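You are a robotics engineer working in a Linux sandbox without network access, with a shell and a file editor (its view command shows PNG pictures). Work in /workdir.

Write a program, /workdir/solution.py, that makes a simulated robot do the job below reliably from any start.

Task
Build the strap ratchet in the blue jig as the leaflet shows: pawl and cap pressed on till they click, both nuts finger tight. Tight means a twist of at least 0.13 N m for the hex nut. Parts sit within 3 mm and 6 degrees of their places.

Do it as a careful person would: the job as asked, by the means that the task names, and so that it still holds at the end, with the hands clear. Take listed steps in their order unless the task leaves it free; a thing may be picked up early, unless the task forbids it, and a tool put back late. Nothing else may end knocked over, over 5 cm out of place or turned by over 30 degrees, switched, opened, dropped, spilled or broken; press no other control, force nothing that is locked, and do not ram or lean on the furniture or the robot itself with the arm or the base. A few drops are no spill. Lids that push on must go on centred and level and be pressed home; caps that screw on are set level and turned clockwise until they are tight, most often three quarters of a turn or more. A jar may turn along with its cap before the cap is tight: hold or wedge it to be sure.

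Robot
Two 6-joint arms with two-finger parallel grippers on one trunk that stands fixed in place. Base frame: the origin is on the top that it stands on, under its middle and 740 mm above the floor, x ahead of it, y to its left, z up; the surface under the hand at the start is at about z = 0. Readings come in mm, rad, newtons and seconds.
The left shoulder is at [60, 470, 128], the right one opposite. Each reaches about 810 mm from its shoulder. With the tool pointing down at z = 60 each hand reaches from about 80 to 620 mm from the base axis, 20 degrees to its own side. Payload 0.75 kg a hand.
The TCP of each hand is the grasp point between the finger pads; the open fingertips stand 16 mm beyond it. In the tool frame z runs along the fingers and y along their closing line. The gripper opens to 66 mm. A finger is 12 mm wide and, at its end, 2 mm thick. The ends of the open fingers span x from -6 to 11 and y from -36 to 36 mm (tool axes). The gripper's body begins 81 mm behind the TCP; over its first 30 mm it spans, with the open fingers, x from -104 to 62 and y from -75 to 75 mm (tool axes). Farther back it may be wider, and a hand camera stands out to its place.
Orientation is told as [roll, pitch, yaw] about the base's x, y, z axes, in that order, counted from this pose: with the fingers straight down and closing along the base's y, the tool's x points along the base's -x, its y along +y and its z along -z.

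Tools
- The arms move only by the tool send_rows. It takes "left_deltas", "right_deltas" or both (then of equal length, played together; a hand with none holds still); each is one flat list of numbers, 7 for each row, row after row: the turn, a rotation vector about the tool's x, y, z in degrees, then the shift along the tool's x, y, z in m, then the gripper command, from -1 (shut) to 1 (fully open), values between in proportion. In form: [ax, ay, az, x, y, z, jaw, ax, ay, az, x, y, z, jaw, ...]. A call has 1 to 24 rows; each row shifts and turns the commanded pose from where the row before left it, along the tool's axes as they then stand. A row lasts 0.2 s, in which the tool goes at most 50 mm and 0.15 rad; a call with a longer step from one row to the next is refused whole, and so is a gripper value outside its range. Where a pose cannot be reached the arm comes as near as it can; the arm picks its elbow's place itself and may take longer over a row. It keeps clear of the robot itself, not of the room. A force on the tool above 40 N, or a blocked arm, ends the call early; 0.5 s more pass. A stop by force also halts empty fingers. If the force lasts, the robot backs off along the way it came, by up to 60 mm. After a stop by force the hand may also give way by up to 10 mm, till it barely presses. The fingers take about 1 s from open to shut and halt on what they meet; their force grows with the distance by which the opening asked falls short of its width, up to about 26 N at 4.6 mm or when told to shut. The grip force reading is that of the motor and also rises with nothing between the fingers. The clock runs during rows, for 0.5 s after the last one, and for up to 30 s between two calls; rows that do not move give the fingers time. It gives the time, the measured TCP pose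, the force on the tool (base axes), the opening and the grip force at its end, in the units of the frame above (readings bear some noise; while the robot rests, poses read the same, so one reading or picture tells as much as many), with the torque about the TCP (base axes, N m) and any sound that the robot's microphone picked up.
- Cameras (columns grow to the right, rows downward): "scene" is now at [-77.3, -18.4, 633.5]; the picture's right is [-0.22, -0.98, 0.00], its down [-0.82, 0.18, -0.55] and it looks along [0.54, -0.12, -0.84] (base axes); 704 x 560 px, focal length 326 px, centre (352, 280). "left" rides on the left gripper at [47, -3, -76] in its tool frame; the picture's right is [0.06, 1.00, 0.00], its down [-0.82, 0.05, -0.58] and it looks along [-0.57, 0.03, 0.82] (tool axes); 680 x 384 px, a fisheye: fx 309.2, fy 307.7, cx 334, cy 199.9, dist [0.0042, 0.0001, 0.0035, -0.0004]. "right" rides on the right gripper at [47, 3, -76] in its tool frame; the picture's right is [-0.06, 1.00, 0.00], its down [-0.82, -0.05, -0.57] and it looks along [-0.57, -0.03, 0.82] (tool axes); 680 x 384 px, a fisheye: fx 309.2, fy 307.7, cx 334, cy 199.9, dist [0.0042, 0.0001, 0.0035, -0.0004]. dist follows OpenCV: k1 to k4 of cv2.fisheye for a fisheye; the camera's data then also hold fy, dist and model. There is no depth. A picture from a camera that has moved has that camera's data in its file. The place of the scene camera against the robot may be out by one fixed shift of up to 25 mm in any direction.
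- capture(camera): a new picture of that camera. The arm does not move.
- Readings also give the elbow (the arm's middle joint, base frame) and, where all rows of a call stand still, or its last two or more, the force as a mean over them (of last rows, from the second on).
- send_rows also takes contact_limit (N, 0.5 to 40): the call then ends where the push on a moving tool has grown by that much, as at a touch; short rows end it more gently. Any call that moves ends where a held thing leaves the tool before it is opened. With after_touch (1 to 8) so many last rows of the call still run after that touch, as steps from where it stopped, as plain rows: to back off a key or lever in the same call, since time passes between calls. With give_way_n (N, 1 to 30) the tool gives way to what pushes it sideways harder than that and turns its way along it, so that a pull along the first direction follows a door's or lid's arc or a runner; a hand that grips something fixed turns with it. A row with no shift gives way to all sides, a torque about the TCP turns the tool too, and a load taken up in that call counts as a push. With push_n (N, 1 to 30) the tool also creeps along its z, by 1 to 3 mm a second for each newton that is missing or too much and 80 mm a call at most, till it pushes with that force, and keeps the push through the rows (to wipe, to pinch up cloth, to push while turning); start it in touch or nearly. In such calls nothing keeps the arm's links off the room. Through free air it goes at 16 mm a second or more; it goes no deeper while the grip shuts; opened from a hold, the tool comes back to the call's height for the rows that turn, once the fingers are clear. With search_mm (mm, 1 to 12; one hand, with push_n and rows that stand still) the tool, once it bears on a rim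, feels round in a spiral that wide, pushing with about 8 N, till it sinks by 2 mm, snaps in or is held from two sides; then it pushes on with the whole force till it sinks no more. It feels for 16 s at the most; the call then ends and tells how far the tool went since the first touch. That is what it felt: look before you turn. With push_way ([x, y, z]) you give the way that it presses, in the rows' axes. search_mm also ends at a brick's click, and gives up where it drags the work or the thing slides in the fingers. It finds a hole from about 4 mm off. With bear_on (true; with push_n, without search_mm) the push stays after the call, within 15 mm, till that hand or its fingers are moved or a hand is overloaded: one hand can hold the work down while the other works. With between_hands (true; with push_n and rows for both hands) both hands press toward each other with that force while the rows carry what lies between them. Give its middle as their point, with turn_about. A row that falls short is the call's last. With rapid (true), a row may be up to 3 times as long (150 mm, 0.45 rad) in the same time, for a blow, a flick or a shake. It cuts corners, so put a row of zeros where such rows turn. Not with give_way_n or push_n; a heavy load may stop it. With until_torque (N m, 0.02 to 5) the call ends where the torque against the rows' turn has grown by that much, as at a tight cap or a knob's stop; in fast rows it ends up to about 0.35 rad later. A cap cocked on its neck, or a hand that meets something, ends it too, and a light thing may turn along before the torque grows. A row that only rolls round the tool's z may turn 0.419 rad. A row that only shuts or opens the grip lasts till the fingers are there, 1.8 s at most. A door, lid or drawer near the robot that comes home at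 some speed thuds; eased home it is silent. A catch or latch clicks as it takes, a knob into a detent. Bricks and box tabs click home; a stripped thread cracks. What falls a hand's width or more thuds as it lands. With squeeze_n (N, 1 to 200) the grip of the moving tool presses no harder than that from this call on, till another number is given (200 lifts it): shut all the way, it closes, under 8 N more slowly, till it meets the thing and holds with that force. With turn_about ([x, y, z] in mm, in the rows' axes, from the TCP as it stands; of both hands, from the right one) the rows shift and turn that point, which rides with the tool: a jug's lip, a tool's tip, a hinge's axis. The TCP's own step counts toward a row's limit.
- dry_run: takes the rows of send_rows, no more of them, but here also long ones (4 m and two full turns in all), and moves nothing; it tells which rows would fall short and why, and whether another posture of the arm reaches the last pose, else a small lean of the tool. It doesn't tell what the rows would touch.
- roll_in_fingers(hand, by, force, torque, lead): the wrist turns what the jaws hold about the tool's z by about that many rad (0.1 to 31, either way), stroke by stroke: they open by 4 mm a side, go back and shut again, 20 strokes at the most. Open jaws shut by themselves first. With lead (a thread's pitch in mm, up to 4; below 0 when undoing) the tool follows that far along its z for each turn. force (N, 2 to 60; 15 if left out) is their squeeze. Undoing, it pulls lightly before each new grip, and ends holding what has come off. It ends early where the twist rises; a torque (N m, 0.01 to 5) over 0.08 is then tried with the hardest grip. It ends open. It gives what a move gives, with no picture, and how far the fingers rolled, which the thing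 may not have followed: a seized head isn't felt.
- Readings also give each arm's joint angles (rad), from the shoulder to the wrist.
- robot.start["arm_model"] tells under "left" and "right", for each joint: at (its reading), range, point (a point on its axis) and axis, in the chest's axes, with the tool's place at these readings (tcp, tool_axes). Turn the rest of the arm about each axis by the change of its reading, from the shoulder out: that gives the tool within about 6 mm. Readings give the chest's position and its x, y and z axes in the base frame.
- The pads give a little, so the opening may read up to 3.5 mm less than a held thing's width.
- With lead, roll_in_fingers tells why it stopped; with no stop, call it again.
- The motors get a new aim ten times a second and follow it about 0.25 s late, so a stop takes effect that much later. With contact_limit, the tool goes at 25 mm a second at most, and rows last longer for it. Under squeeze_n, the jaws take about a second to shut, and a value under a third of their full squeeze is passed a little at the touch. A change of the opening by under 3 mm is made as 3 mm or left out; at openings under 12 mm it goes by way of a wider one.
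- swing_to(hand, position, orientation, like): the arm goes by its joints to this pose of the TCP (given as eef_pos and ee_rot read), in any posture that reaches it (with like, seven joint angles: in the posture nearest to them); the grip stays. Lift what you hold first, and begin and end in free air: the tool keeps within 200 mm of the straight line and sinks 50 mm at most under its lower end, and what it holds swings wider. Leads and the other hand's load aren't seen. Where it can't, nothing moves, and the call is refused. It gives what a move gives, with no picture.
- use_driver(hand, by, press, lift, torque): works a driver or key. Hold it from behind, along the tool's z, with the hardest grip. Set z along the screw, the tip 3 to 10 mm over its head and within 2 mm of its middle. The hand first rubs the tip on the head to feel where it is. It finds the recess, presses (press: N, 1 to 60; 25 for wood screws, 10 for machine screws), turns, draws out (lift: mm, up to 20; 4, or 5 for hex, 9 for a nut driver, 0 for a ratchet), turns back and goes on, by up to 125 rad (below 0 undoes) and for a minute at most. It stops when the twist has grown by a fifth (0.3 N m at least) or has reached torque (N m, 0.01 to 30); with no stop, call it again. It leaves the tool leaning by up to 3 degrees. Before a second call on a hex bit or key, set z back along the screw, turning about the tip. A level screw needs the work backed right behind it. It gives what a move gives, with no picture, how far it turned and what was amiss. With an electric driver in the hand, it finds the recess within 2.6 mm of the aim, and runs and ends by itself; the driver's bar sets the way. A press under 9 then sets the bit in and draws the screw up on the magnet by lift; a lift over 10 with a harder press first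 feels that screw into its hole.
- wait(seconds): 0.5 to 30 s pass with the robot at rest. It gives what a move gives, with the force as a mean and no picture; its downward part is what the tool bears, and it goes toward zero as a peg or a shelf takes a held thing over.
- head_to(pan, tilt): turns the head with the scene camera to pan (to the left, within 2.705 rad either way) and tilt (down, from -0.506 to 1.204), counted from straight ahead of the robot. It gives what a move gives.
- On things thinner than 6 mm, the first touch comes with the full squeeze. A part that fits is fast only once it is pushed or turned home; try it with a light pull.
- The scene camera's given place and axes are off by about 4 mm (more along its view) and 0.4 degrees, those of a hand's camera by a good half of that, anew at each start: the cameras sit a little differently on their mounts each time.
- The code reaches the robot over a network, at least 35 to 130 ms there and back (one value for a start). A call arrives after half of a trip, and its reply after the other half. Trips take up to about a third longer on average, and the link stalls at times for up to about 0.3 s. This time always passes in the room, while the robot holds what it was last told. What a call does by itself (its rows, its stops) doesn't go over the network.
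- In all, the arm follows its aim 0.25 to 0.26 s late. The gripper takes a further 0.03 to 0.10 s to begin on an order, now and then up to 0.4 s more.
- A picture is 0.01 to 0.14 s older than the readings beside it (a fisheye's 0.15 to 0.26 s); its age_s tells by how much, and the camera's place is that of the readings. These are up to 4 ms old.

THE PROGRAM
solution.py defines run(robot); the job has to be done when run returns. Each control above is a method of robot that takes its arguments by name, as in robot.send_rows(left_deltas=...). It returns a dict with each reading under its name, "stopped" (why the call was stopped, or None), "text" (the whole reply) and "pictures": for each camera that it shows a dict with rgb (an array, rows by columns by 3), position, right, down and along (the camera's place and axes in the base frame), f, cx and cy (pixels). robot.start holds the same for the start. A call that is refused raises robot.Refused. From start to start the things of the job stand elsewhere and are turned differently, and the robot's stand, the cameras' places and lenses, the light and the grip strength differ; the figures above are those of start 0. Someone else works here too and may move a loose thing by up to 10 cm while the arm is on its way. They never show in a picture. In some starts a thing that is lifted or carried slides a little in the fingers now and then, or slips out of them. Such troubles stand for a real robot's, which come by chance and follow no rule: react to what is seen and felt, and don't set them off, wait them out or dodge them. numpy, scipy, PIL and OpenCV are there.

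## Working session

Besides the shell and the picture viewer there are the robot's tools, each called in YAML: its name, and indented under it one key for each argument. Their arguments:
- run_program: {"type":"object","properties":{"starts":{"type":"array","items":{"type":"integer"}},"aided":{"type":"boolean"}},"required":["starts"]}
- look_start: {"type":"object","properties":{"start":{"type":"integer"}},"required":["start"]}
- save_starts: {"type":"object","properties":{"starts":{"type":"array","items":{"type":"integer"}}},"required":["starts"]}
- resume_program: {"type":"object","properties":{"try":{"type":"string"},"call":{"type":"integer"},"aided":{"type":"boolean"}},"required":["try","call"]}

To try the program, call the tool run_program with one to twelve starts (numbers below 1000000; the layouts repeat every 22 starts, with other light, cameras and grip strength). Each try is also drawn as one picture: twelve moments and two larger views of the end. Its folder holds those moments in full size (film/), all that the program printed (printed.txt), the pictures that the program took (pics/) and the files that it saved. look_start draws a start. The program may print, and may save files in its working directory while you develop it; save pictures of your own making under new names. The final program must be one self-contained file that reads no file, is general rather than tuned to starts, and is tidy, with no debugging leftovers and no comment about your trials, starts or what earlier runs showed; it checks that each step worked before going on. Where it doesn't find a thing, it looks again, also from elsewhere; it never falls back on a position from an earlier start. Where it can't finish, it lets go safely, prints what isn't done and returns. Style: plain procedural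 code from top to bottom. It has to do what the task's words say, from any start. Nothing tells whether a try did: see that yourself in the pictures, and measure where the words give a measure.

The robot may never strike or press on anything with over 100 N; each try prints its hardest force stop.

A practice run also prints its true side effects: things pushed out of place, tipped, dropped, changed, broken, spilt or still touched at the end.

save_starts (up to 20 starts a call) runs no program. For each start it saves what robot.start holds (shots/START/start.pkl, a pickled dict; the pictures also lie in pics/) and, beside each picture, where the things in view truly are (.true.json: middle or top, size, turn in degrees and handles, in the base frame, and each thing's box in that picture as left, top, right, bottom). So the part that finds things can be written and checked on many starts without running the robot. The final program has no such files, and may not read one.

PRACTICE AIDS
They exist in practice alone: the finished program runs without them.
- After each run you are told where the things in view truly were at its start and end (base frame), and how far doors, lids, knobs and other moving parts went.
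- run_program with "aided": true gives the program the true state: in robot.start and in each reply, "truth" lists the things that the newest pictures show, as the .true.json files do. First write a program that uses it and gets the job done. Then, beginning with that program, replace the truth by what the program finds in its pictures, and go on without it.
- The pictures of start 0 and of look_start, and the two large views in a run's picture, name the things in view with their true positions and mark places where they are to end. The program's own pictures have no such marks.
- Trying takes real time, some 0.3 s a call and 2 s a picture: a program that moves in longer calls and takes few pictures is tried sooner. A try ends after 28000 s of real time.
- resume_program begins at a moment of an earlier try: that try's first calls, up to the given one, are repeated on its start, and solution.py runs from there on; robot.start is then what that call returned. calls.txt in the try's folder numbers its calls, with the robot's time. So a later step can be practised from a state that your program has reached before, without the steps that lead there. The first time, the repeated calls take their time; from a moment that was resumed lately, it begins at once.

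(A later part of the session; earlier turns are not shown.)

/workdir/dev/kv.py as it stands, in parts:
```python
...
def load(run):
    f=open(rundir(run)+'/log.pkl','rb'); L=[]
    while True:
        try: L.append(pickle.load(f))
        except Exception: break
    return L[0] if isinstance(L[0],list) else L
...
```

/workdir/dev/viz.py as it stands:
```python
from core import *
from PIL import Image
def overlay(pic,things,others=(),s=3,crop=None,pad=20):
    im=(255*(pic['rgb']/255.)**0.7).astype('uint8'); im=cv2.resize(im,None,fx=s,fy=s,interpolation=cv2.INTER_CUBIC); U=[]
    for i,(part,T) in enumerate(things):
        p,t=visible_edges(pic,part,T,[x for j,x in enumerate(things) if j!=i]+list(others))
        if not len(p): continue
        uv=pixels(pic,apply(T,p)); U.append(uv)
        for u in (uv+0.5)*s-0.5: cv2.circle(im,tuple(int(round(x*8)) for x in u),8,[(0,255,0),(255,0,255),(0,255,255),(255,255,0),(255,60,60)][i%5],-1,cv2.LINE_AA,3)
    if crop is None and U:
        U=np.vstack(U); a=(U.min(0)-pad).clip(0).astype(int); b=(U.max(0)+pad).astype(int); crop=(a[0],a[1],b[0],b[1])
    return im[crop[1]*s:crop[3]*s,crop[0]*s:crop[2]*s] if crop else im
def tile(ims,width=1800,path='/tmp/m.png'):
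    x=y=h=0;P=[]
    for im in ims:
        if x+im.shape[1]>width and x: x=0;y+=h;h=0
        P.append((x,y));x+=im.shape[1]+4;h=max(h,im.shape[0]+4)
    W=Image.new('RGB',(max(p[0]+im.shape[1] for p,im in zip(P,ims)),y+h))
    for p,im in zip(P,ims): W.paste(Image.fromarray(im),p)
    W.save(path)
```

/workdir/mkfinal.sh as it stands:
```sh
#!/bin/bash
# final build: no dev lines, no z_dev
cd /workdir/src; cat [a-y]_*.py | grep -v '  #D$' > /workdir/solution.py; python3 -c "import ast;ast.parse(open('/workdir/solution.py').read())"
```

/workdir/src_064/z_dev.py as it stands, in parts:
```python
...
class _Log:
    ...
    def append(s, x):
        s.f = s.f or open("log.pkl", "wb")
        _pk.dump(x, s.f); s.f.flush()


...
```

```bash
cd /workdir; cat dev/kv.py | head -50; cat > dev/spy.py <<'E'
import sys,pickle
for run in sys.argv[1:]:
    f=open(f'/workdir/runs/{run}/log.pkl','rb'); n=0; last=None; out=[]
    while True:
        try: name,k,r=pickle.load(f)
        except EOFError: break
        if name in('keep','start'):
            if name=='keep' and (k.startswith('built') or k=='spool'): out.append('[%s]'%k[:14])
            continue
        n+=1
        for t in r.get('truth') or ():
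            if 'slotted' in t['name']:
                y=round((t['yaw']+180)%180-90,1)
                if y!=last: out.append('%d:%.1f'%(n,y)); last=y
    print(run,' '.join(out[-40:]))
E
python3 dev/spy.py 065_start90 065_start93
```

```text
import sys,pickle,glob
sys.path.insert(0,'/workdir/dev')
import core
from core import *
import viz; cell.slack=0; cell.slots=[]
np.set_printoptions(precision=2,suppress=True,linewidth=200)
DEG=np.array([1,1,1,57.3,57.3,57.3])
def rundir(n): return (glob.glob(f'/workdir/runs/{n}') or sorted(glob.glob(f'/workdir/runs/{n}*')))[-1]
def load(run):
    f=open(rundir(run)+'/log.pkl','rb'); L=[]
    while True:
        try: L.append(pickle.load(f))
        except Exception: break
    return L[0] if isinstance(L[0],list) else L
def keeps(run):
    L=load(run); out=[]
    for l in L:
        if l[0]=='keep':
            p=dict(l[2]); p['tag']=l[1]
            a=[a for a in p['arms'].values() if size((tool(a)@a.mount)[:3,3]-p['eye'][:3,3])<1]
            p['arm']=a[0] if a else None
            p['cover']=fingers(inv(a[0].mount),a[0].opening) if a else []
            out.append(p)
    return out
def ov(p,things,s=3,crop=None,pad=20,label=None):
    im=viz.overlay(p,[(a,inv(p['eye'])@T) for a,T in things],p['cover'],s,crop,pad).copy()
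    cv2.putText(im,label or f"{p.get('n')} {p.get('tag')}",(3,14),0,0.5,(255,255,0),1); return im
def raw(p,crop=(0,0,680,384),s=2): return ov(p,[],s,crop)
import json
FULL = {"spool": "slotted spool", "wheel": "toothed wheel", "grip": "handle grip", "sleeve": "spacer sleeve", "cap": "spool cap", "pawl": "locking pawl", "nut": "hex nut","board":"ratchet parts board","rest":"plate rest"}
def truth(s,name): return [t for t in json.load(open(f'/workdir/shots/{s%22}/pics/000_scene.true.json'))['things'] if t['name']==FULL.get(name,name)]
def survey(run):
    """scan pictures with the converged calibration"""
    d=pickle.load(open(rundir(run)+'/ck_cal.pkl','rb')); K=[p for p in keeps(run) if p['tag'] in('scan','sight','scene')]
    arms.update(d['arms']); cell.__dict__.update(d['cell'].__dict__); fit_arms(); out=[]
    for p in K:
        if p['tag']=='scene': cell.scene=p; continue
        if p['arm'] is None: continue
        a=arms[p['arm'].hand]; a.told=p['arm'].told; p['eye']=tool(a)@a.mount; p['cover']=fingers(inv(a.mount),66); p['hand']=a.hand; out.append(p)
    return out
def around(p,P,r=40,s=4):
    u=pixels(p,apply(inv(p['eye']),P)).astype(int); return raw(p,(max(u[0]-r,0),max(u[1]-r,0),u[0]+r,u[1]+r),s)
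def sees(p,P):
    c=apply(inv(p['eye']),np.array([P],float)); return in_picture(p,pixels(p,c),15)[0] and not hidden(c,np.zeros(3),p['cover'])[0]

def calls(run):
    """calls[n] = (name, args, reply) of call n (1-based)"""
    return [e for e in load(run) if e[0]!='keep']
065_start90 1:10.0 99:0.0 101:1.0 103:0.0 [built spool] 143:-1.0 [built lower ha] [built wheel] [built lower fr] [built grip] [built sleeve] 321:-2.0 [built upper fr] [built wheel] 394:-1.0 [built upper ha] [spool] [built cap] [built pawl] [built pawl] 707:-3.0
065_start93 1:7.0 97:-1.0 114:0.0 [built spool] 147:1.0 154:2.0 [built lower ha] 210:1.0 211:2.0 [built wheel] [built lower fr] [built grip] [built sleeve] [built upper fr] [built wheel] [built upper ha] [spool] 418:3.0 419:1.0 [spool] [built cap] [built cap] [built pawl] [built pawl] 519:2.0 635:3.0
```

```bash
cd /workdir; ./mkfinal.sh; cmp solution.py final_064.py && echo "final restored"
```

```text
final restored
```

run_program:
  starts: [94,95,96,97,98,99,100,101,102,103,104,105]

```text
start 94: the program ran to its end; ended at 1319 s after 734 calls; force stops 0; side effects: none; picture: runs/066_start94/film.png
truly, at the start (base frame, mm): slotted spool middle [456.0, 52.0, 49.0], turned -102.0 degrees; lower handle arm middle [425.0, 354.0, 67.0], turned -64.0 degrees; toothed wheel middle [338.0, -257.0, 23.0], turned -88.0 degrees; lower frame plate middle [360.0, 317.0, 59.0], turned -64.0 degrees; spacer sleeve middle [267.0, 11.0, 27.0], turned -15.0 degrees; handle grip middle [446.0, -81.0, 35.0], turned -153.0 degrees; upper frame plate middle [292.0, 285.0, 28.0], turned -64.0 degrees; toothed wheel middle [341.0, -357.0, 23.0], turned -88.0 degrees; upper handle arm middle [222.0, 257.0, 23.0], turned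 -64.0 degrees; locking pawl middle [71.0, -59.0, 7.0], turned 79.0 degrees; spool cap middle [587.0, -297.0, 7.0], turned 40.0 degrees; hex nut middle [485.0, -139.0, 6.0], turned -56.0 degrees; hex nut middle [518.0, -378.0, 6.0], turned -154.0 degrees; plate rest middle [327.0, 305.0, 11.0], turned -64.0 degrees; ratchet parts board middle [340.0, -317.0, 14.0], turned -88.0 degrees; leaflet middle [633.0, -22.0, 133.0], turned -91.0 degrees
truly, at the end (base frame, mm): slotted spool middle [350.0, 0.0, 65.0], turned -91.0 degrees; lower handle arm middle [350.0, -55.0, 72.0], turned -90.0 degrees; toothed wheel middle [350.0, 0.0, 32.0], turned -90.0 degrees; lower frame plate middle [350.0, 46.0, 72.0], turned -91.0 degrees; spacer sleeve middle [351.0, 100.0, 65.0], turned -69.0 degrees; handle grip middle [350.0, -114.0, 65.0], turned -134.0 degrees; upper frame plate middle [350.0, 47.0, 99.0], turned -91.0 degrees; toothed wheel middle [349.0, 0.0, 98.0], turned -91.0 degrees; upper handle arm middle [350.0, -55.0, 102.0], turned -90.0 degrees; locking pawl middle [351.0, 44.0, 103.0], turned -94.0 degrees; spool cap middle [350.0, 0.0, 112.0], turned 76.0 degrees; hex nut middle [351.0, 99.0, 102.0], turned -27.0 degrees; hex nut middle [350.0, -115.0, 110.0], turned -118.0 degrees; ratchet parts board middle [340.0, -317.0, 14.0], turned -88.0 degrees; plate rest middle [327.0, 305.0, 11.0], turned -64.0 degrees
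The ratchet is built.

start 95: the program ran to its end; ended at 1206 s after 702 calls; force stops 0; side effects: none; picture: runs/066_start95/film.png
truly, at the start (base frame, mm): slotted spool middle [379.0, -348.0, 49.0], turned -51.0 degrees; lower handle arm middle [436.0, 339.0, 67.0], turned -96.0 degrees; toothed wheel middle [350.0, -140.0, 23.0], turned -90.0 degrees; lower frame plate middle [361.0, 342.0, 59.0], turned -96.0 degrees; spacer sleeve middle [292.0, -216.0, 36.0], turned 14.0 degrees; handle grip middle [541.0, -184.0, 35.0], turned -110.0 degrees; upper frame plate middle [286.0, 350.0, 28.0], turned -96.0 degrees; toothed wheel middle [350.0, -240.0, 23.0], turned -90.0 degrees; upper handle arm middle [212.0, 364.0, 23.0], turned -96.0 degrees; locking pawl middle [266.0, 115.0, 7.0], turned -139.0 degrees; spool cap middle [246.0, 18.0, 7.0], turned 1.0 degrees; hex nut middle [271.0, -32.0, 6.0], turned 115.0 degrees; hex nut middle [146.0, -206.0, 6.0], turned 70.0 degrees; ratchet parts board middle [350.0, -200.0, 14.0], turned -90.0 degrees; plate rest middle [326.0, 349.0, 11.0], turned -96.0 degrees; leaflet middle [617.0, 171.0, 133.0], turned -86.0 degrees
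truly, at the end (base frame, mm): slotted spool middle [350.0, 99.0, 65.0], turned 91.0 degrees; lower handle arm middle [349.0, 45.0, 72.0], turned -90.0 degrees; toothed wheel middle [350.0, 99.0, 32.0], turned -90.0 degrees; lower frame plate middle [350.0, 146.0, 72.0], turned -91.0 degrees; spacer sleeve middle [351.0, 200.0, 65.0], turned 134.0 degrees; handle grip middle [350.0, -15.0, 65.0], turned -87.0 degrees; upper frame plate middle [350.0, 147.0, 99.0], turned -91.0 degrees; toothed wheel middle [349.0, 100.0, 98.0], turned -91.0 degrees; upper handle arm middle [350.0, 45.0, 102.0], turned -90.0 degrees; locking pawl middle [352.0, 144.0, 103.0], turned -90.0 degrees; spool cap middle [350.0, 100.0, 112.0], turned 53.0 degrees; hex nut middle [351.0, 199.0, 102.0], turned -148.0 degrees; hex nut middle [349.0, -15.0, 110.0], turned 16.0 degrees; plate rest middle [326.0, 349.0, 11.0], turned -96.0 degrees
The ratchet is built.

start 96: the program ran to its end; ended at 1389 s after 769 calls; force stops 0; side effects: none; picture: runs/066_start96/film.png
truly, at the start (base frame, mm): slotted spool middle [249.0, -157.0, 49.0], turned -173.0 degrees; lower handle arm middle [400.0, 207.0, 67.0], turned -94.0 degrees; toothed wheel middle [374.0, -372.0, 23.0], turned -79.0 degrees; lower frame plate middle [325.0, 207.0, 59.0], turned -94.0 degrees; spacer sleeve middle [220.0, -86.0, 27.0], turned -81.0 degrees; handle grip middle [445.0, -569.0, 14.0], turned 14.0 degrees; upper frame plate middle [250.0, 213.0, 28.0], turned -94.0 degrees; toothed wheel middle [393.0, -470.0, 23.0], turned -79.0 degrees; upper handle arm middle [176.0, 224.0, 23.0], turned -94.0 degrees; locking pawl middle [42.0, -273.0, 7.0], turned -12.0 degrees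; spool cap middle [458.0, -145.0, 7.0], turned 40.0 degrees; hex nut middle [472.0, -73.0, 6.0], turned -64.0 degrees; hex nut middle [247.0, -341.0, 11.0], turned -133.0 degrees; ratchet parts board middle [385.0, -431.0, 14.0], turned -79.0 degrees; plate rest middle [290.0, 213.0, 11.0], turned -94.0 degrees; leaflet middle [632.0, -63.0, 133.0], turned -87.0 degrees
truly, at the end (base frame, mm): slotted spool middle [350.0, -100.0, 65.0], turned -89.0 degrees; lower handle arm middle [350.0, -154.0, 72.0], turned -90.0 degrees; lower frame plate middle [350.0, -52.0, 72.0], turned -91.0 degrees; spacer sleeve middle [352.0, 1.0, 65.0], turned -88.0 degrees; handle grip middle [350.0, -214.0, 65.0], turned -155.0 degrees; upper frame plate middle [351.0, -52.0, 99.0], turned -91.0 degrees; toothed wheel middle [350.0, -99.0, 98.0], turned -91.0 degrees; upper handle arm middle [350.0, -155.0, 102.0], turned -90.0 degrees; locking pawl middle [352.0, -55.0, 103.0], turned -91.0 degrees; spool cap middle [350.0, -100.0, 112.0], turned 82.0 degrees; hex nut middle [350.0, -214.0, 110.0], turned -61.0 degrees; hex nut middle [351.0, 1.0, 102.0], turned -164.0 degrees; ratchet parts board middle [385.0, -431.0, 14.0], turned -79.0 degrees
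The ratchet is built.

start 97: the program ran to its end; ended at 1306 s after 790 calls; force stops 0; side effects: none; picture: runs/066_start97/film.png
truly, at the start (base frame, mm): slotted spool middle [539.0, -345.0, 49.0], turned -111.0 degrees; lower handle arm middle [422.0, 292.0, 67.0], turned -70.0 degrees; toothed wheel middle [350.0, -240.0, 23.0], turned -90.0 degrees; lower frame plate middle [353.0, 262.0, 59.0], turned -70.0 degrees; spacer sleeve middle [453.0, -141.0, 27.0], turned -99.0 degrees; handle grip middle [117.0, -341.0, 35.0], turned -94.0 degrees; upper frame plate middle [282.0, 237.0, 28.0], turned -70.0 degrees; toothed wheel middle [350.0, -340.0, 23.0], turned -90.0 degrees; upper handle arm middle [210.0, 216.0, 23.0], turned -70.0 degrees; locking pawl middle [231.0, -39.0, 7.0], turned -32.0 degrees; spool cap middle [226.0, -467.0, 7.0], turned -59.0 degrees; hex nut middle [114.0, -172.0, 6.0], turned 70.0 degrees; hex nut middle [179.0, 74.0, 6.0], turned -93.0 degrees; plate rest middle [319.0, 253.0, 11.0], turned -70.0 degrees; ratchet parts board middle [350.0, -300.0, 14.0], turned -90.0 degrees; leaflet middle [627.0, -16.0, 133.0], turned -86.0 degrees
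truly, at the end (base frame, mm): slotted spool middle [349.0, 0.0, 65.0], turned -90.0 degrees; lower handle arm middle [350.0, -55.0, 72.0], turned -90.0 degrees; lower frame plate middle [350.0, 47.0, 72.0], turned -91.0 degrees; spacer sleeve middle [352.0, 100.0, 65.0], turned -85.0 degrees; handle grip middle [351.0, -115.0, 65.0], turned -54.0 degrees; upper frame plate middle [350.0, 47.0, 99.0], turned -92.0 degrees; toothed wheel middle [349.0, 0.0, 98.0], turned -91.0 degrees; upper handle arm middle [350.0, -55.0, 103.0], turned -89.0 degrees; locking pawl middle [352.0, 44.0, 103.0], turned -91.0 degrees; spool cap middle [349.0, 0.0, 112.0], turned -155.0 degrees; hex nut middle [351.0, -115.0, 111.0], turned 63.0 degrees; hex nut middle [351.0, 99.0, 102.0], turned -89.0 degrees; ratchet parts board middle [350.0, -300.0, 14.0], turned -90.0 degrees; plate rest middle [319.0, 253.0, 11.0], turned -70.0 degrees
The ratchet is built.

start 98: the program ran to its end; ended at 1408 s after 782 calls; force stops 0; side effects: none; picture: runs/066_start98/film.png
truly, at the start (base frame, mm): slotted spool middle [149.0, -45.0, 49.0], turned 53.0 degrees; lower handle arm middle [361.0, 281.0, 67.0], turned -76.0 degrees; toothed wheel middle [300.0, -290.0, 23.0], turned -90.0 degrees; lower frame plate middle [289.0, 258.0, 59.0], turned -76.0 degrees; spacer sleeve middle [122.0, -348.0, 27.0], turned 5.0 degrees; handle grip middle [367.0, -191.0, 14.0], turned 2.0 degrees; upper frame plate middle [217.0, 240.0, 28.0], turned -76.0 degrees; toothed wheel middle [300.0, -390.0, 23.0], turned -90.0 degrees; upper handle arm middle [142.0, 228.0, 23.0], turned -76.0 degrees; locking pawl middle [346.0, -517.0, 7.0], turned -118.0 degrees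; spool cap middle [545.0, -395.0, 7.0], turned -24.0 degrees; hex nut middle [430.0, -81.0, 6.0], turned 160.0 degrees; hex nut middle [135.0, -136.0, 6.0], turned 29.0 degrees; ratchet parts board middle [300.0, -350.0, 14.0], turned -90.0 degrees; leaflet middle [591.0, -139.0, 133.0], turned -96.0 degrees; plate rest middle [255.0, 252.0, 11.0], turned -76.0 degrees
truly, at the end (base frame, mm): slotted spool middle [299.0, -50.0, 65.0], turned 88.0 degrees; lower handle arm middle [299.0, -106.0, 72.0], turned -91.0 degrees; toothed wheel middle [300.0, -51.0, 32.0], turned -90.0 degrees; lower frame plate middle [300.0, -3.0, 72.0], turned -91.0 degrees; spacer sleeve middle [302.0, 50.0, 65.0], turned 155.0 degrees; handle grip middle [299.0, -166.0, 65.0], turned 53.0 degrees; upper frame plate middle [300.0, -4.0, 99.0], turned -92.0 degrees; toothed wheel middle [299.0, -50.0, 98.0], turned -92.0 degrees; upper handle arm middle [299.0, -105.0, 102.0], turned -91.0 degrees; locking pawl middle [302.0, -6.0, 103.0], turned -91.0 degrees; spool cap middle [299.0, -50.0, 112.0], turned -105.0 degrees; hex nut middle [301.0, 50.0, 102.0], turned 135.0 degrees; hex nut middle [299.0, -166.0, 110.0], turned 0.0 degrees; ratchet parts board middle [300.0, -350.0, 14.0], turned -90.0 degrees; plate rest middle [255.0, 252.0, 11.0], turned -76.0 degrees
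The ratchet is built.

start 99: the program ran to its end; ended at 1240 s after 742 calls; force stops 0; side effects: none; picture: runs/066_start99/film.png
truly, at the start (base frame, mm): slotted spool middle [96.0, -335.0, 49.0], turned -24.0 degrees; lower handle arm middle [423.0, 243.0, 67.0], turned -98.0 degrees; toothed wheel middle [350.0, -240.0, 23.0], turned -90.0 degrees; lower frame plate middle [348.0, 248.0, 59.0], turned -98.0 degrees; spacer sleeve middle [474.0, -124.0, 27.0], turned -12.0 degrees; handle grip middle [462.0, -45.0, 35.0], turned -13.0 degrees; upper frame plate middle [273.0, 258.0, 28.0], turned -98.0 degrees; toothed wheel middle [350.0, -340.0, 23.0], turned -90.0 degrees; upper handle arm middle [200.0, 274.0, 23.0], turned -98.0 degrees; locking pawl middle [581.0, -283.0, 7.0], turned 178.0 degrees; spool cap middle [231.0, -458.0, 7.0], turned -127.0 degrees; hex nut middle [89.0, -131.0, 6.0], turned 4.0 degrees; hex nut middle [369.0, -470.0, 6.0], turned 159.0 degrees; ratchet parts board middle [350.0, -300.0, 14.0], turned -90.0 degrees; plate rest middle [313.0, 255.0, 11.0], turned -98.0 degrees; leaflet middle [646.0, 54.0, 133.0], turned -96.0 degrees
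truly, at the end (base frame, mm): slotted spool middle [350.0, 0.0, 65.0], turned 89.0 degrees; lower handle arm middle [350.0, -55.0, 72.0], turned -90.0 degrees; toothed wheel middle [350.0, 0.0, 32.0], turned -89.0 degrees; lower frame plate middle [350.0, 47.0, 72.0], turned -91.0 degrees; spacer sleeve middle [351.0, 101.0, 65.0], turned 7.0 degrees; handle grip middle [350.0, -114.0, 65.0], turned -21.0 degrees; upper frame plate middle [350.0, 48.0, 99.0], turned -91.0 degrees; toothed wheel middle [349.0, 1.0, 98.0], turned -91.0 degrees; upper handle arm middle [350.0, -54.0, 102.0], turned -90.0 degrees; locking pawl middle [352.0, 45.0, 103.0], turned -89.0 degrees; spool cap middle [350.0, 0.0, 112.0], turned 135.0 degrees; hex nut middle [350.0, -115.0, 110.0], turned -59.0 degrees; hex nut middle [351.0, 100.0, 102.0], turned -148.0 degrees; ratchet parts board middle [350.0, -300.0, 14.0], turned -90.0 degrees; plate rest middle [313.0, 255.0, 11.0], turned -98.0 degrees
The ratchet is built.

start 100: the program ran to its end; ended at 1217 s after 721 calls; force stops 0; side effects: none; picture: runs/066_start100/film.png
truly, at the start (base frame, mm): slotted spool middle [212.0, -46.0, 49.0], turned 50.0 degrees; lower handle arm middle [463.0, 367.0, 67.0], turned -69.0 degrees; toothed wheel middle [336.0, -195.0, 23.0], turned -92.0 degrees; lower frame plate middle [395.0, 335.0, 59.0], turned -69.0 degrees; spacer sleeve middle [473.0, -15.0, 27.0], turned -24.0 degrees; handle grip middle [535.0, -407.0, 35.0], turned -33.0 degrees; upper frame plate middle [325.0, 309.0, 28.0], turned -69.0 degrees; toothed wheel middle [333.0, -295.0, 23.0], turned -92.0 degrees; upper handle arm middle [253.0, 287.0, 23.0], turned -69.0 degrees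; locking pawl middle [502.0, -132.0, 7.0], turned -131.0 degrees; spool cap middle [114.0, -114.0, 7.0], turned -165.0 degrees; hex nut middle [319.0, -446.0, 6.0], turned 70.0 degrees; hex nut middle [464.0, -78.0, 6.0], turned -20.0 degrees; plate rest middle [361.0, 326.0, 11.0], turned -69.0 degrees; ratchet parts board middle [334.0, -255.0, 14.0], turned -92.0 degrees; leaflet middle [659.0, 93.0, 133.0], turned -89.0 degrees
truly, at the end (base frame, mm): slotted spool middle [350.0, 50.0, 65.0], turned 92.0 degrees; lower handle arm middle [350.0, -5.0, 72.0], turned -90.0 degrees; toothed wheel middle [349.0, 50.0, 32.0], turned -90.0 degrees; lower frame plate middle [350.0, 96.0, 72.0], turned -91.0 degrees; spacer sleeve middle [352.0, 149.0, 65.0], turned -21.0 degrees; handle grip middle [350.0, -64.0, 65.0], turned 44.0 degrees; upper frame plate middle [350.0, 97.0, 99.0], turned -91.0 degrees; toothed wheel middle [349.0, 50.0, 98.0], turned -91.0 degrees; upper handle arm middle [350.0, -5.0, 102.0], turned -89.0 degrees; locking pawl middle [352.0, 94.0, 103.0], turned -89.0 degrees; spool cap middle [350.0, 50.0, 112.0], turned -130.0 degrees; hex nut middle [350.0, -65.0, 110.0], turned 137.0 degrees; hex nut middle [351.0, 149.0, 102.0], turned -28.0 degrees; plate rest middle [361.0, 326.0, 11.0], turned -69.0 degrees; ratchet parts board middle [334.0, -255.0, 14.0], turned -92.0 degrees
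The ratchet is built.

start 101: the program ran to its end; ended at 1180 s after 707 calls; force stops 0; side effects: none; picture: runs/066_start101/film.png
truly, at the start (base frame, mm): slotted spool middle [152.0, -15.0, 49.0], turned -168.0 degrees; lower handle arm middle [464.0, 324.0, 67.0], turned -85.0 degrees; toothed wheel middle [357.0, -159.0, 23.0], turned -83.0 degrees; lower frame plate middle [389.0, 313.0, 59.0], turned -85.0 degrees; spacer sleeve middle [539.0, -386.0, 27.0], turned -167.0 degrees; handle grip middle [125.0, -200.0, 35.0], turned 48.0 degrees; upper frame plate middle [315.0, 307.0, 28.0], turned -85.0 degrees; toothed wheel middle [369.0, -259.0, 23.0], turned -83.0 degrees; upper handle arm middle [239.0, 306.0, 23.0], turned -85.0 degrees; locking pawl middle [244.0, 4.0, 7.0], turned -50.0 degrees; spool cap middle [120.0, -345.0, 7.0], turned 20.0 degrees; hex nut middle [554.0, -212.0, 6.0], turned 48.0 degrees; hex nut middle [466.0, 27.0, 6.0], turned -159.0 degrees; ratchet parts board middle [364.0, -219.0, 14.0], turned -83.0 degrees; plate rest middle [354.0, 313.0, 11.0], turned -85.0 degrees; leaflet middle [627.0, 72.0, 133.0], turned -89.0 degrees
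truly, at the end (base frame, mm): slotted spool middle [350.0, 49.0, 65.0], turned -90.0 degrees; lower handle arm middle [350.0, -6.0, 72.0], turned -90.0 degrees; toothed wheel middle [350.0, 49.0, 32.0], turned -90.0 degrees; lower frame plate middle [350.0, 96.0, 72.0], turned -91.0 degrees; spacer sleeve middle [352.0, 150.0, 65.0], turned -114.0 degrees; handle grip middle [351.0, -65.0, 65.0], turned 62.0 degrees; upper frame plate middle [351.0, 96.0, 99.0], turned -92.0 degrees; toothed wheel middle [349.0, 49.0, 98.0], turned -92.0 degrees; upper handle arm middle [350.0, -5.0, 102.0], turned -90.0 degrees; locking pawl middle [352.0, 93.0, 103.0], turned -93.0 degrees; spool cap middle [350.0, 49.0, 112.0], turned -119.0 degrees; hex nut middle [350.0, -66.0, 110.0], turned 74.0 degrees; hex nut middle [351.0, 149.0, 102.0], turned 152.0 degrees; plate rest middle [354.0, 313.0, 11.0], turned -85.0 degrees; ratchet parts board middle [364.0, -219.0, 14.0], turned -83.0 degrees
The ratchet is built.

start 102: the program ran to its end; ended at 1094 s after 642 calls; force stops 0; side effects: none; picture: runs/066_start102/film.png
truly, at the start (base frame, mm): slotted spool middle [135.0, -36.0, 49.0], turned -56.0 degrees; lower handle arm middle [479.0, 387.0, 67.0], turned -85.0 degrees; toothed wheel middle [350.0, -140.0, 23.0], turned -90.0 degrees; lower frame plate middle [405.0, 374.0, 59.0], turned -85.0 degrees; spacer sleeve middle [222.0, 158.0, 27.0], turned 67.0 degrees; handle grip middle [531.0, -120.0, 35.0], turned -53.0 degrees; upper frame plate middle [330.0, 367.0, 28.0], turned -85.0 degrees; toothed wheel middle [350.0, -240.0, 23.0], turned -90.0 degrees; upper handle arm middle [255.0, 366.0, 23.0], turned -85.0 degrees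; locking pawl middle [236.0, -33.0, 7.0], turned -128.0 degrees; spool cap middle [606.0, -225.0, 7.0], turned -169.0 degrees; hex nut middle [206.0, 80.0, 6.0], turned 121.0 degrees; hex nut middle [280.0, -338.0, 6.0], turned -48.0 degrees; ratchet parts board middle [350.0, -200.0, 14.0], turned -90.0 degrees; plate rest middle [370.0, 374.0, 11.0], turned -85.0 degrees; leaflet middle [666.0, 199.0, 133.0], turned -90.0 degrees
truly, at the end (base frame, mm): slotted spool middle [350.0, 100.0, 65.0], turned -88.0 degrees; lower handle arm middle [350.0, 45.0, 72.0], turned -90.0 degrees; lower frame plate middle [350.0, 146.0, 72.0], turned -91.0 degrees; spacer sleeve middle [351.0, 199.0, 65.0], turned 110.0 degrees; handle grip middle [350.0, -15.0, 65.0], turned -21.0 degrees; upper frame plate middle [350.0, 147.0, 99.0], turned -92.0 degrees; toothed wheel middle [349.0, 100.0, 98.0], turned -92.0 degrees; upper handle arm middle [350.0, 45.0, 102.0], turned -89.0 degrees; locking pawl middle [352.0, 144.0, 103.0], turned -93.0 degrees; spool cap middle [350.0, 100.0, 112.0], turned -132.0 degrees; hex nut middle [351.0, 199.0, 102.0], turned 150.0 degrees; hex nut middle [350.0, -15.0, 110.0], turned -45.0 degrees; plate rest middle [370.0, 374.0, 11.0], turned -85.0 degrees
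The ratchet is built.

start 103: the program ran to its end; ended at 1345 s after 790 calls; force stops 0; side effects: none; picture: runs/066_start103/film.png
truly, at the start (base frame, mm): slotted spool middle [60.0, -293.0, 49.0], turned -33.0 degrees; lower handle arm middle [366.0, 273.0, 67.0], turned -89.0 degrees; toothed wheel middle [292.0, -335.0, 23.0], turned -80.0 degrees; lower frame plate middle [292.0, 266.0, 59.0], turned -89.0 degrees; spacer sleeve middle [396.0, -33.0, 27.0], turned -131.0 degrees; handle grip middle [93.0, -137.0, 35.0], turned -28.0 degrees; upper frame plate middle [217.0, 265.0, 28.0], turned -89.0 degrees; toothed wheel middle [310.0, -433.0, 23.0], turned -80.0 degrees; upper handle arm middle [141.0, 269.0, 23.0], turned -89.0 degrees; locking pawl middle [413.0, -254.0, 5.0], turned -13.0 degrees; spool cap middle [131.0, -18.0, 7.0], turned 161.0 degrees; hex nut middle [271.0, -239.0, 6.0], turned 129.0 degrees; hex nut middle [22.0, -174.0, 6.0], turned -160.0 degrees; leaflet middle [569.0, 45.0, 133.0], turned -89.0 degrees; ratchet parts board middle [302.0, -394.0, 14.0], turned -80.0 degrees; plate rest middle [256.0, 269.0, 11.0], turned -89.0 degrees
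truly, at the end (base frame, mm): slotted spool middle [299.0, -50.0, 65.0], turned -90.0 degrees; lower handle arm middle [300.0, -105.0, 72.0], turned -90.0 degrees; toothed wheel middle [299.0, -50.0, 32.0], turned -89.0 degrees; lower frame plate middle [300.0, -4.0, 72.0], turned -91.0 degrees; spacer sleeve middle [301.0, 50.0, 65.0], turned -158.0 degrees; handle grip middle [300.0, -164.0, 65.0], turned -25.0 degrees; upper frame plate middle [300.0, -4.0, 99.0], turned -91.0 degrees; toothed wheel middle [299.0, -51.0, 98.0], turned -91.0 degrees; upper handle arm middle [300.0, -105.0, 102.0], turned -89.0 degrees; locking pawl middle [302.0, -6.0, 103.0], turned -89.0 degrees; spool cap middle [299.0, -50.0, 112.0], turned 144.0 degrees; hex nut middle [300.0, -165.0, 110.0], turned 75.0 degrees; hex nut middle [301.0, 49.0, 102.0], turned -164.0 degrees; ratchet parts board middle [302.0, -394.0, 14.0], turned -80.0 degrees; plate rest middle [256.0, 269.0, 11.0], turned -89.0 degrees
The ratchet is built.

start 104: the program ran to its end; ended at 1199 s after 696 calls; force stops 0; side effects: none; picture: runs/066_start104/film.png
truly, at the start (base frame, mm): slotted spool middle [84.0, -282.0, 49.0], turned 69.0 degrees; lower handle arm middle [293.0, 292.0, 67.0], turned -68.0 degrees; toothed wheel middle [300.0, -290.0, 23.0], turned -90.0 degrees; lower frame plate middle [225.0, 259.0, 59.0], turned -68.0 degrees; spacer sleeve middle [212.0, -386.0, 36.0], turned 51.0 degrees; handle grip middle [145.0, -123.0, 35.0], turned -150.0 degrees; upper frame plate middle [155.0, 231.0, 28.0], turned -68.0 degrees; toothed wheel middle [300.0, -390.0, 23.0], turned -90.0 degrees; upper handle arm middle [83.0, 209.0, 23.0], turned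 -68.0 degrees; locking pawl middle [473.0, -397.0, 7.0], turned -109.0 degrees; spool cap middle [433.0, -159.0, 7.0], turned -106.0 degrees; hex nut middle [192.0, -23.0, 6.0], turned 27.0 degrees; hex nut middle [345.0, -216.0, 6.0], turned 180.0 degrees; ratchet parts board middle [300.0, -350.0, 14.0], turned -90.0 degrees; plate rest middle [191.0, 249.0, 11.0], turned -68.0 degrees; leaflet middle [599.0, -141.0, 133.0], turned -89.0 degrees
truly, at the end (base frame, mm): slotted spool middle [299.0, -50.0, 65.0], turned 88.0 degrees; lower handle arm middle [300.0, -104.0, 72.0], turned -90.0 degrees; toothed wheel middle [300.0, -50.0, 32.0], turned -89.0 degrees; lower frame plate middle [300.0, -3.0, 72.0], turned -91.0 degrees; spacer sleeve middle [301.0, 50.0, 65.0], turned -130.0 degrees; handle grip middle [300.0, -164.0, 65.0], turned -133.0 degrees; upper frame plate middle [300.0, -3.0, 99.0], turned -91.0 degrees; toothed wheel middle [299.0, -50.0, 98.0], turned -90.0 degrees; upper handle arm middle [300.0, -105.0, 102.0], turned -89.0 degrees; locking pawl middle [302.0, -6.0, 103.0], turned -91.0 degrees; spool cap middle [299.0, -50.0, 112.0], turned -88.0 degrees; hex nut middle [300.0, -164.0, 110.0], turned -118.0 degrees; hex nut middle [301.0, 50.0, 102.0], turned 17.0 degrees; ratchet parts board middle [300.0, -350.0, 14.0], turned -90.0 degrees; plate rest middle [191.0, 249.0, 11.0], turned -68.0 degrees
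The ratchet is built.

start 105: the program ran to its end; ended at 1292 s after 750 calls; force stops 0; side effects: none; picture: runs/066_start105/film.png
truly, at the start (base frame, mm): slotted spool middle [438.0, -43.0, 49.0], turned -127.0 degrees; lower handle arm middle [404.0, 322.0, 67.0], turned -81.0 degrees; toothed wheel middle [350.0, -240.0, 23.0], turned -90.0 degrees; lower frame plate middle [331.0, 306.0, 59.0], turned -81.0 degrees; spacer sleeve middle [260.0, 35.0, 27.0], turned 105.0 degrees; handle grip middle [177.0, -396.0, 35.0], turned -3.0 degrees; upper frame plate middle [257.0, 295.0, 28.0], turned -81.0 degrees; toothed wheel middle [350.0, -340.0, 23.0], turned -90.0 degrees; upper handle arm middle [182.0, 289.0, 23.0], turned -81.0 degrees; locking pawl middle [563.0, -358.0, 7.0], turned 120.0 degrees; spool cap middle [176.0, -323.0, 7.0], turned -126.0 degrees; hex nut middle [265.0, -264.0, 15.0], turned -56.0 degrees; hex nut middle [451.0, 8.0, 6.0], turned 116.0 degrees; plate rest middle [296.0, 304.0, 11.0], turned -81.0 degrees; ratchet parts board middle [350.0, -300.0, 14.0], turned -90.0 degrees; leaflet middle [630.0, -64.0, 133.0], turned -90.0 degrees
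truly, at the end (base frame, mm): slotted spool middle [350.0, -1.0, 65.0], turned -87.0 degrees; lower handle arm middle [350.0, -56.0, 72.0], turned -90.0 degrees; toothed wheel middle [349.0, -1.0, 32.0], turned -90.0 degrees; lower frame plate middle [350.0, 46.0, 72.0], turned -91.0 degrees; spacer sleeve middle [352.0, 98.0, 65.0], turned 55.0 degrees; handle grip middle [351.0, -116.0, 65.0], turned 54.0 degrees; upper frame plate middle [351.0, 46.0, 99.0], turned -92.0 degrees; toothed wheel middle [349.0, -1.0, 98.0], turned -91.0 degrees; upper handle arm middle [350.0, -56.0, 102.0], turned -89.0 degrees; locking pawl middle [352.0, 43.0, 103.0], turned -94.0 degrees; spool cap middle [349.0, -1.0, 112.0], turned 80.0 degrees; hex nut middle [351.0, 99.0, 103.0], turned 27.0 degrees; hex nut middle [350.0, -116.0, 110.0], turned 119.0 degrees; plate rest middle [296.0, 304.0, 11.0], turned -81.0 degrees; ratchet parts board middle [350.0, -300.0, 14.0], turned -90.0 degrees
The ratchet is built.
```

View /workdir/runs/066_start105/film.png

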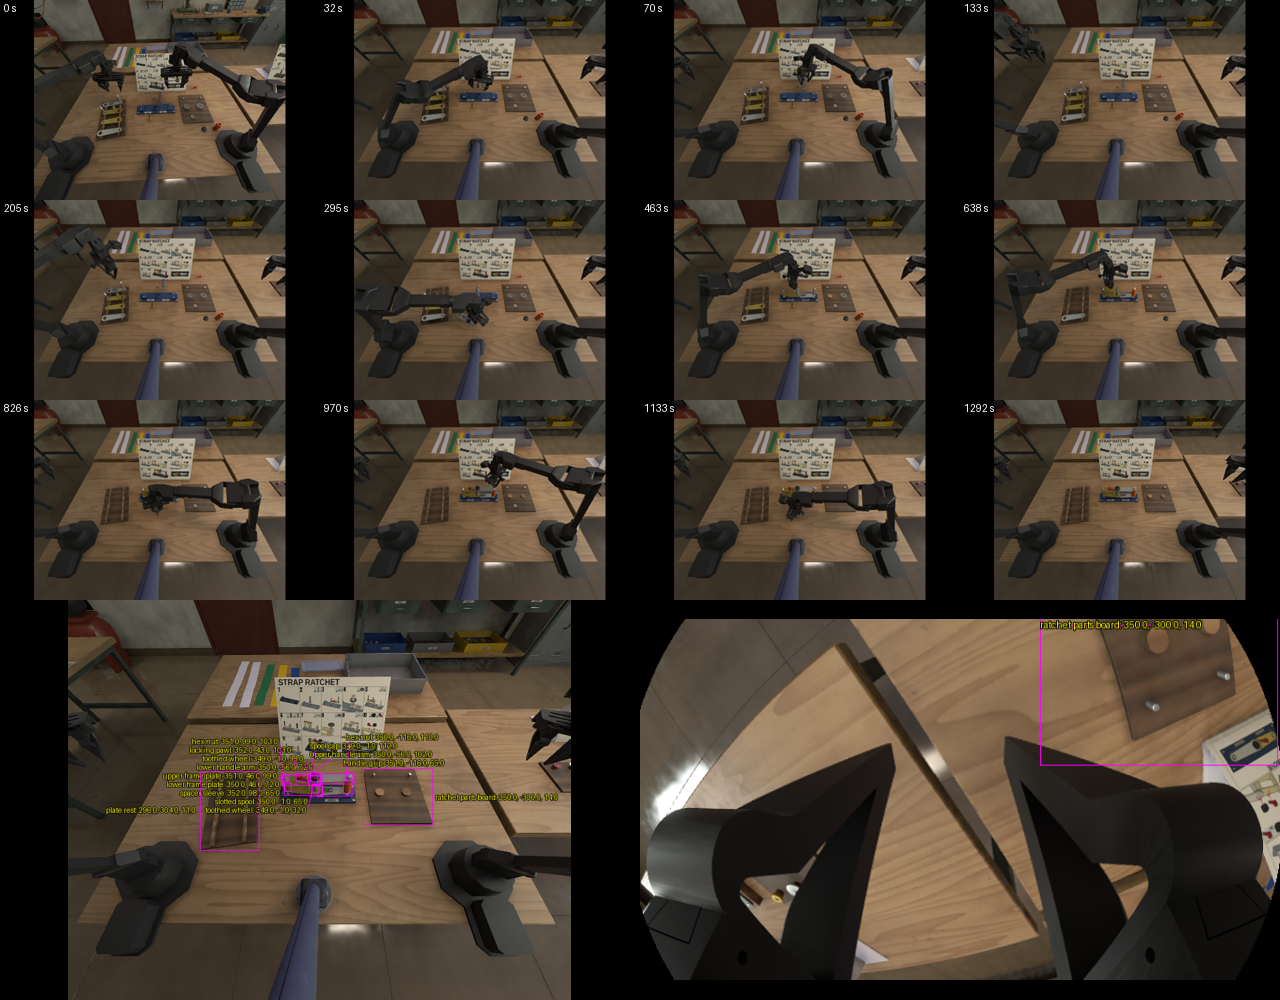

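```bash
cd /workdir; cmp solution.py runs/066_start105/solution.py && echo "solution.py is the file that ran"; grep -n 'open(\|pickle\|truth\|#D\|say(\|keep(' solution.py; grep -n 'print(' solution.py; grep -n '^ *#' solution.py | grep -v -- '-----' | cut -c1-150; cat runs/06[46]_start*/printed.txt | sort | uniq -c
```

```text
solution.py is the file that ran
2126:        print("The ratchet is built.")
2128:        print(f"Stopped: {trouble}. Not done: " + ", ".join(step[0] for step in STEPS[len(cell.built):]) + ".")
2133:            print(f"The {arm.hand} hand may not be clear: {trouble}.")
18:# Lengths are in mm and angles in rad. A pose is a 4 x 4 matrix.
225:# What has been worked out from the picture that was used last.
346:# A part's origin is under its bore. The jig's origin is on the table under its socket, with x toward the handle end.
411:# A spool that has fallen over rolls till its slot is at the side, where it does not show.
483:# The joints' zero points are off by some degrees. `told` poses are as the robot reads and takes them; all other poses
484:# are corrected by the offsets that calibrate() finds.
490:# How far ahead each joint has to be asked when it turns forward and back. Shoulder and elbow sag and have much play,
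491:# so the tool comes to its place only where both turn forward at the end.
971:# The least and the most brightness, red over green and green over blue of a paint. Upright steel mirrors the table.
978:# Per part: its paint, the height and radii of its rings, the turns in which it looks different, and the tilts and
979:# spins with which it may rest when it does not stand. A part that could pass for a piece of another comes after it.
997:# Where the parts lie on their stands.
1293:# With other leans these parts would hide their seats from the camera.
1297:# Per part: the point between the pads, the height of the fingertips, the width there and the tool's turns on the part.
1712:# The leaflet's steps: the part, the earlier step whose part it goes on (None: the jig), its place on that, the turns
1713:# that are as good, and how far above its place it first meets its seat.
1729:# How far above its place a part may rest before it is pressed or screwed home.
     24 The ratchet is built.
```

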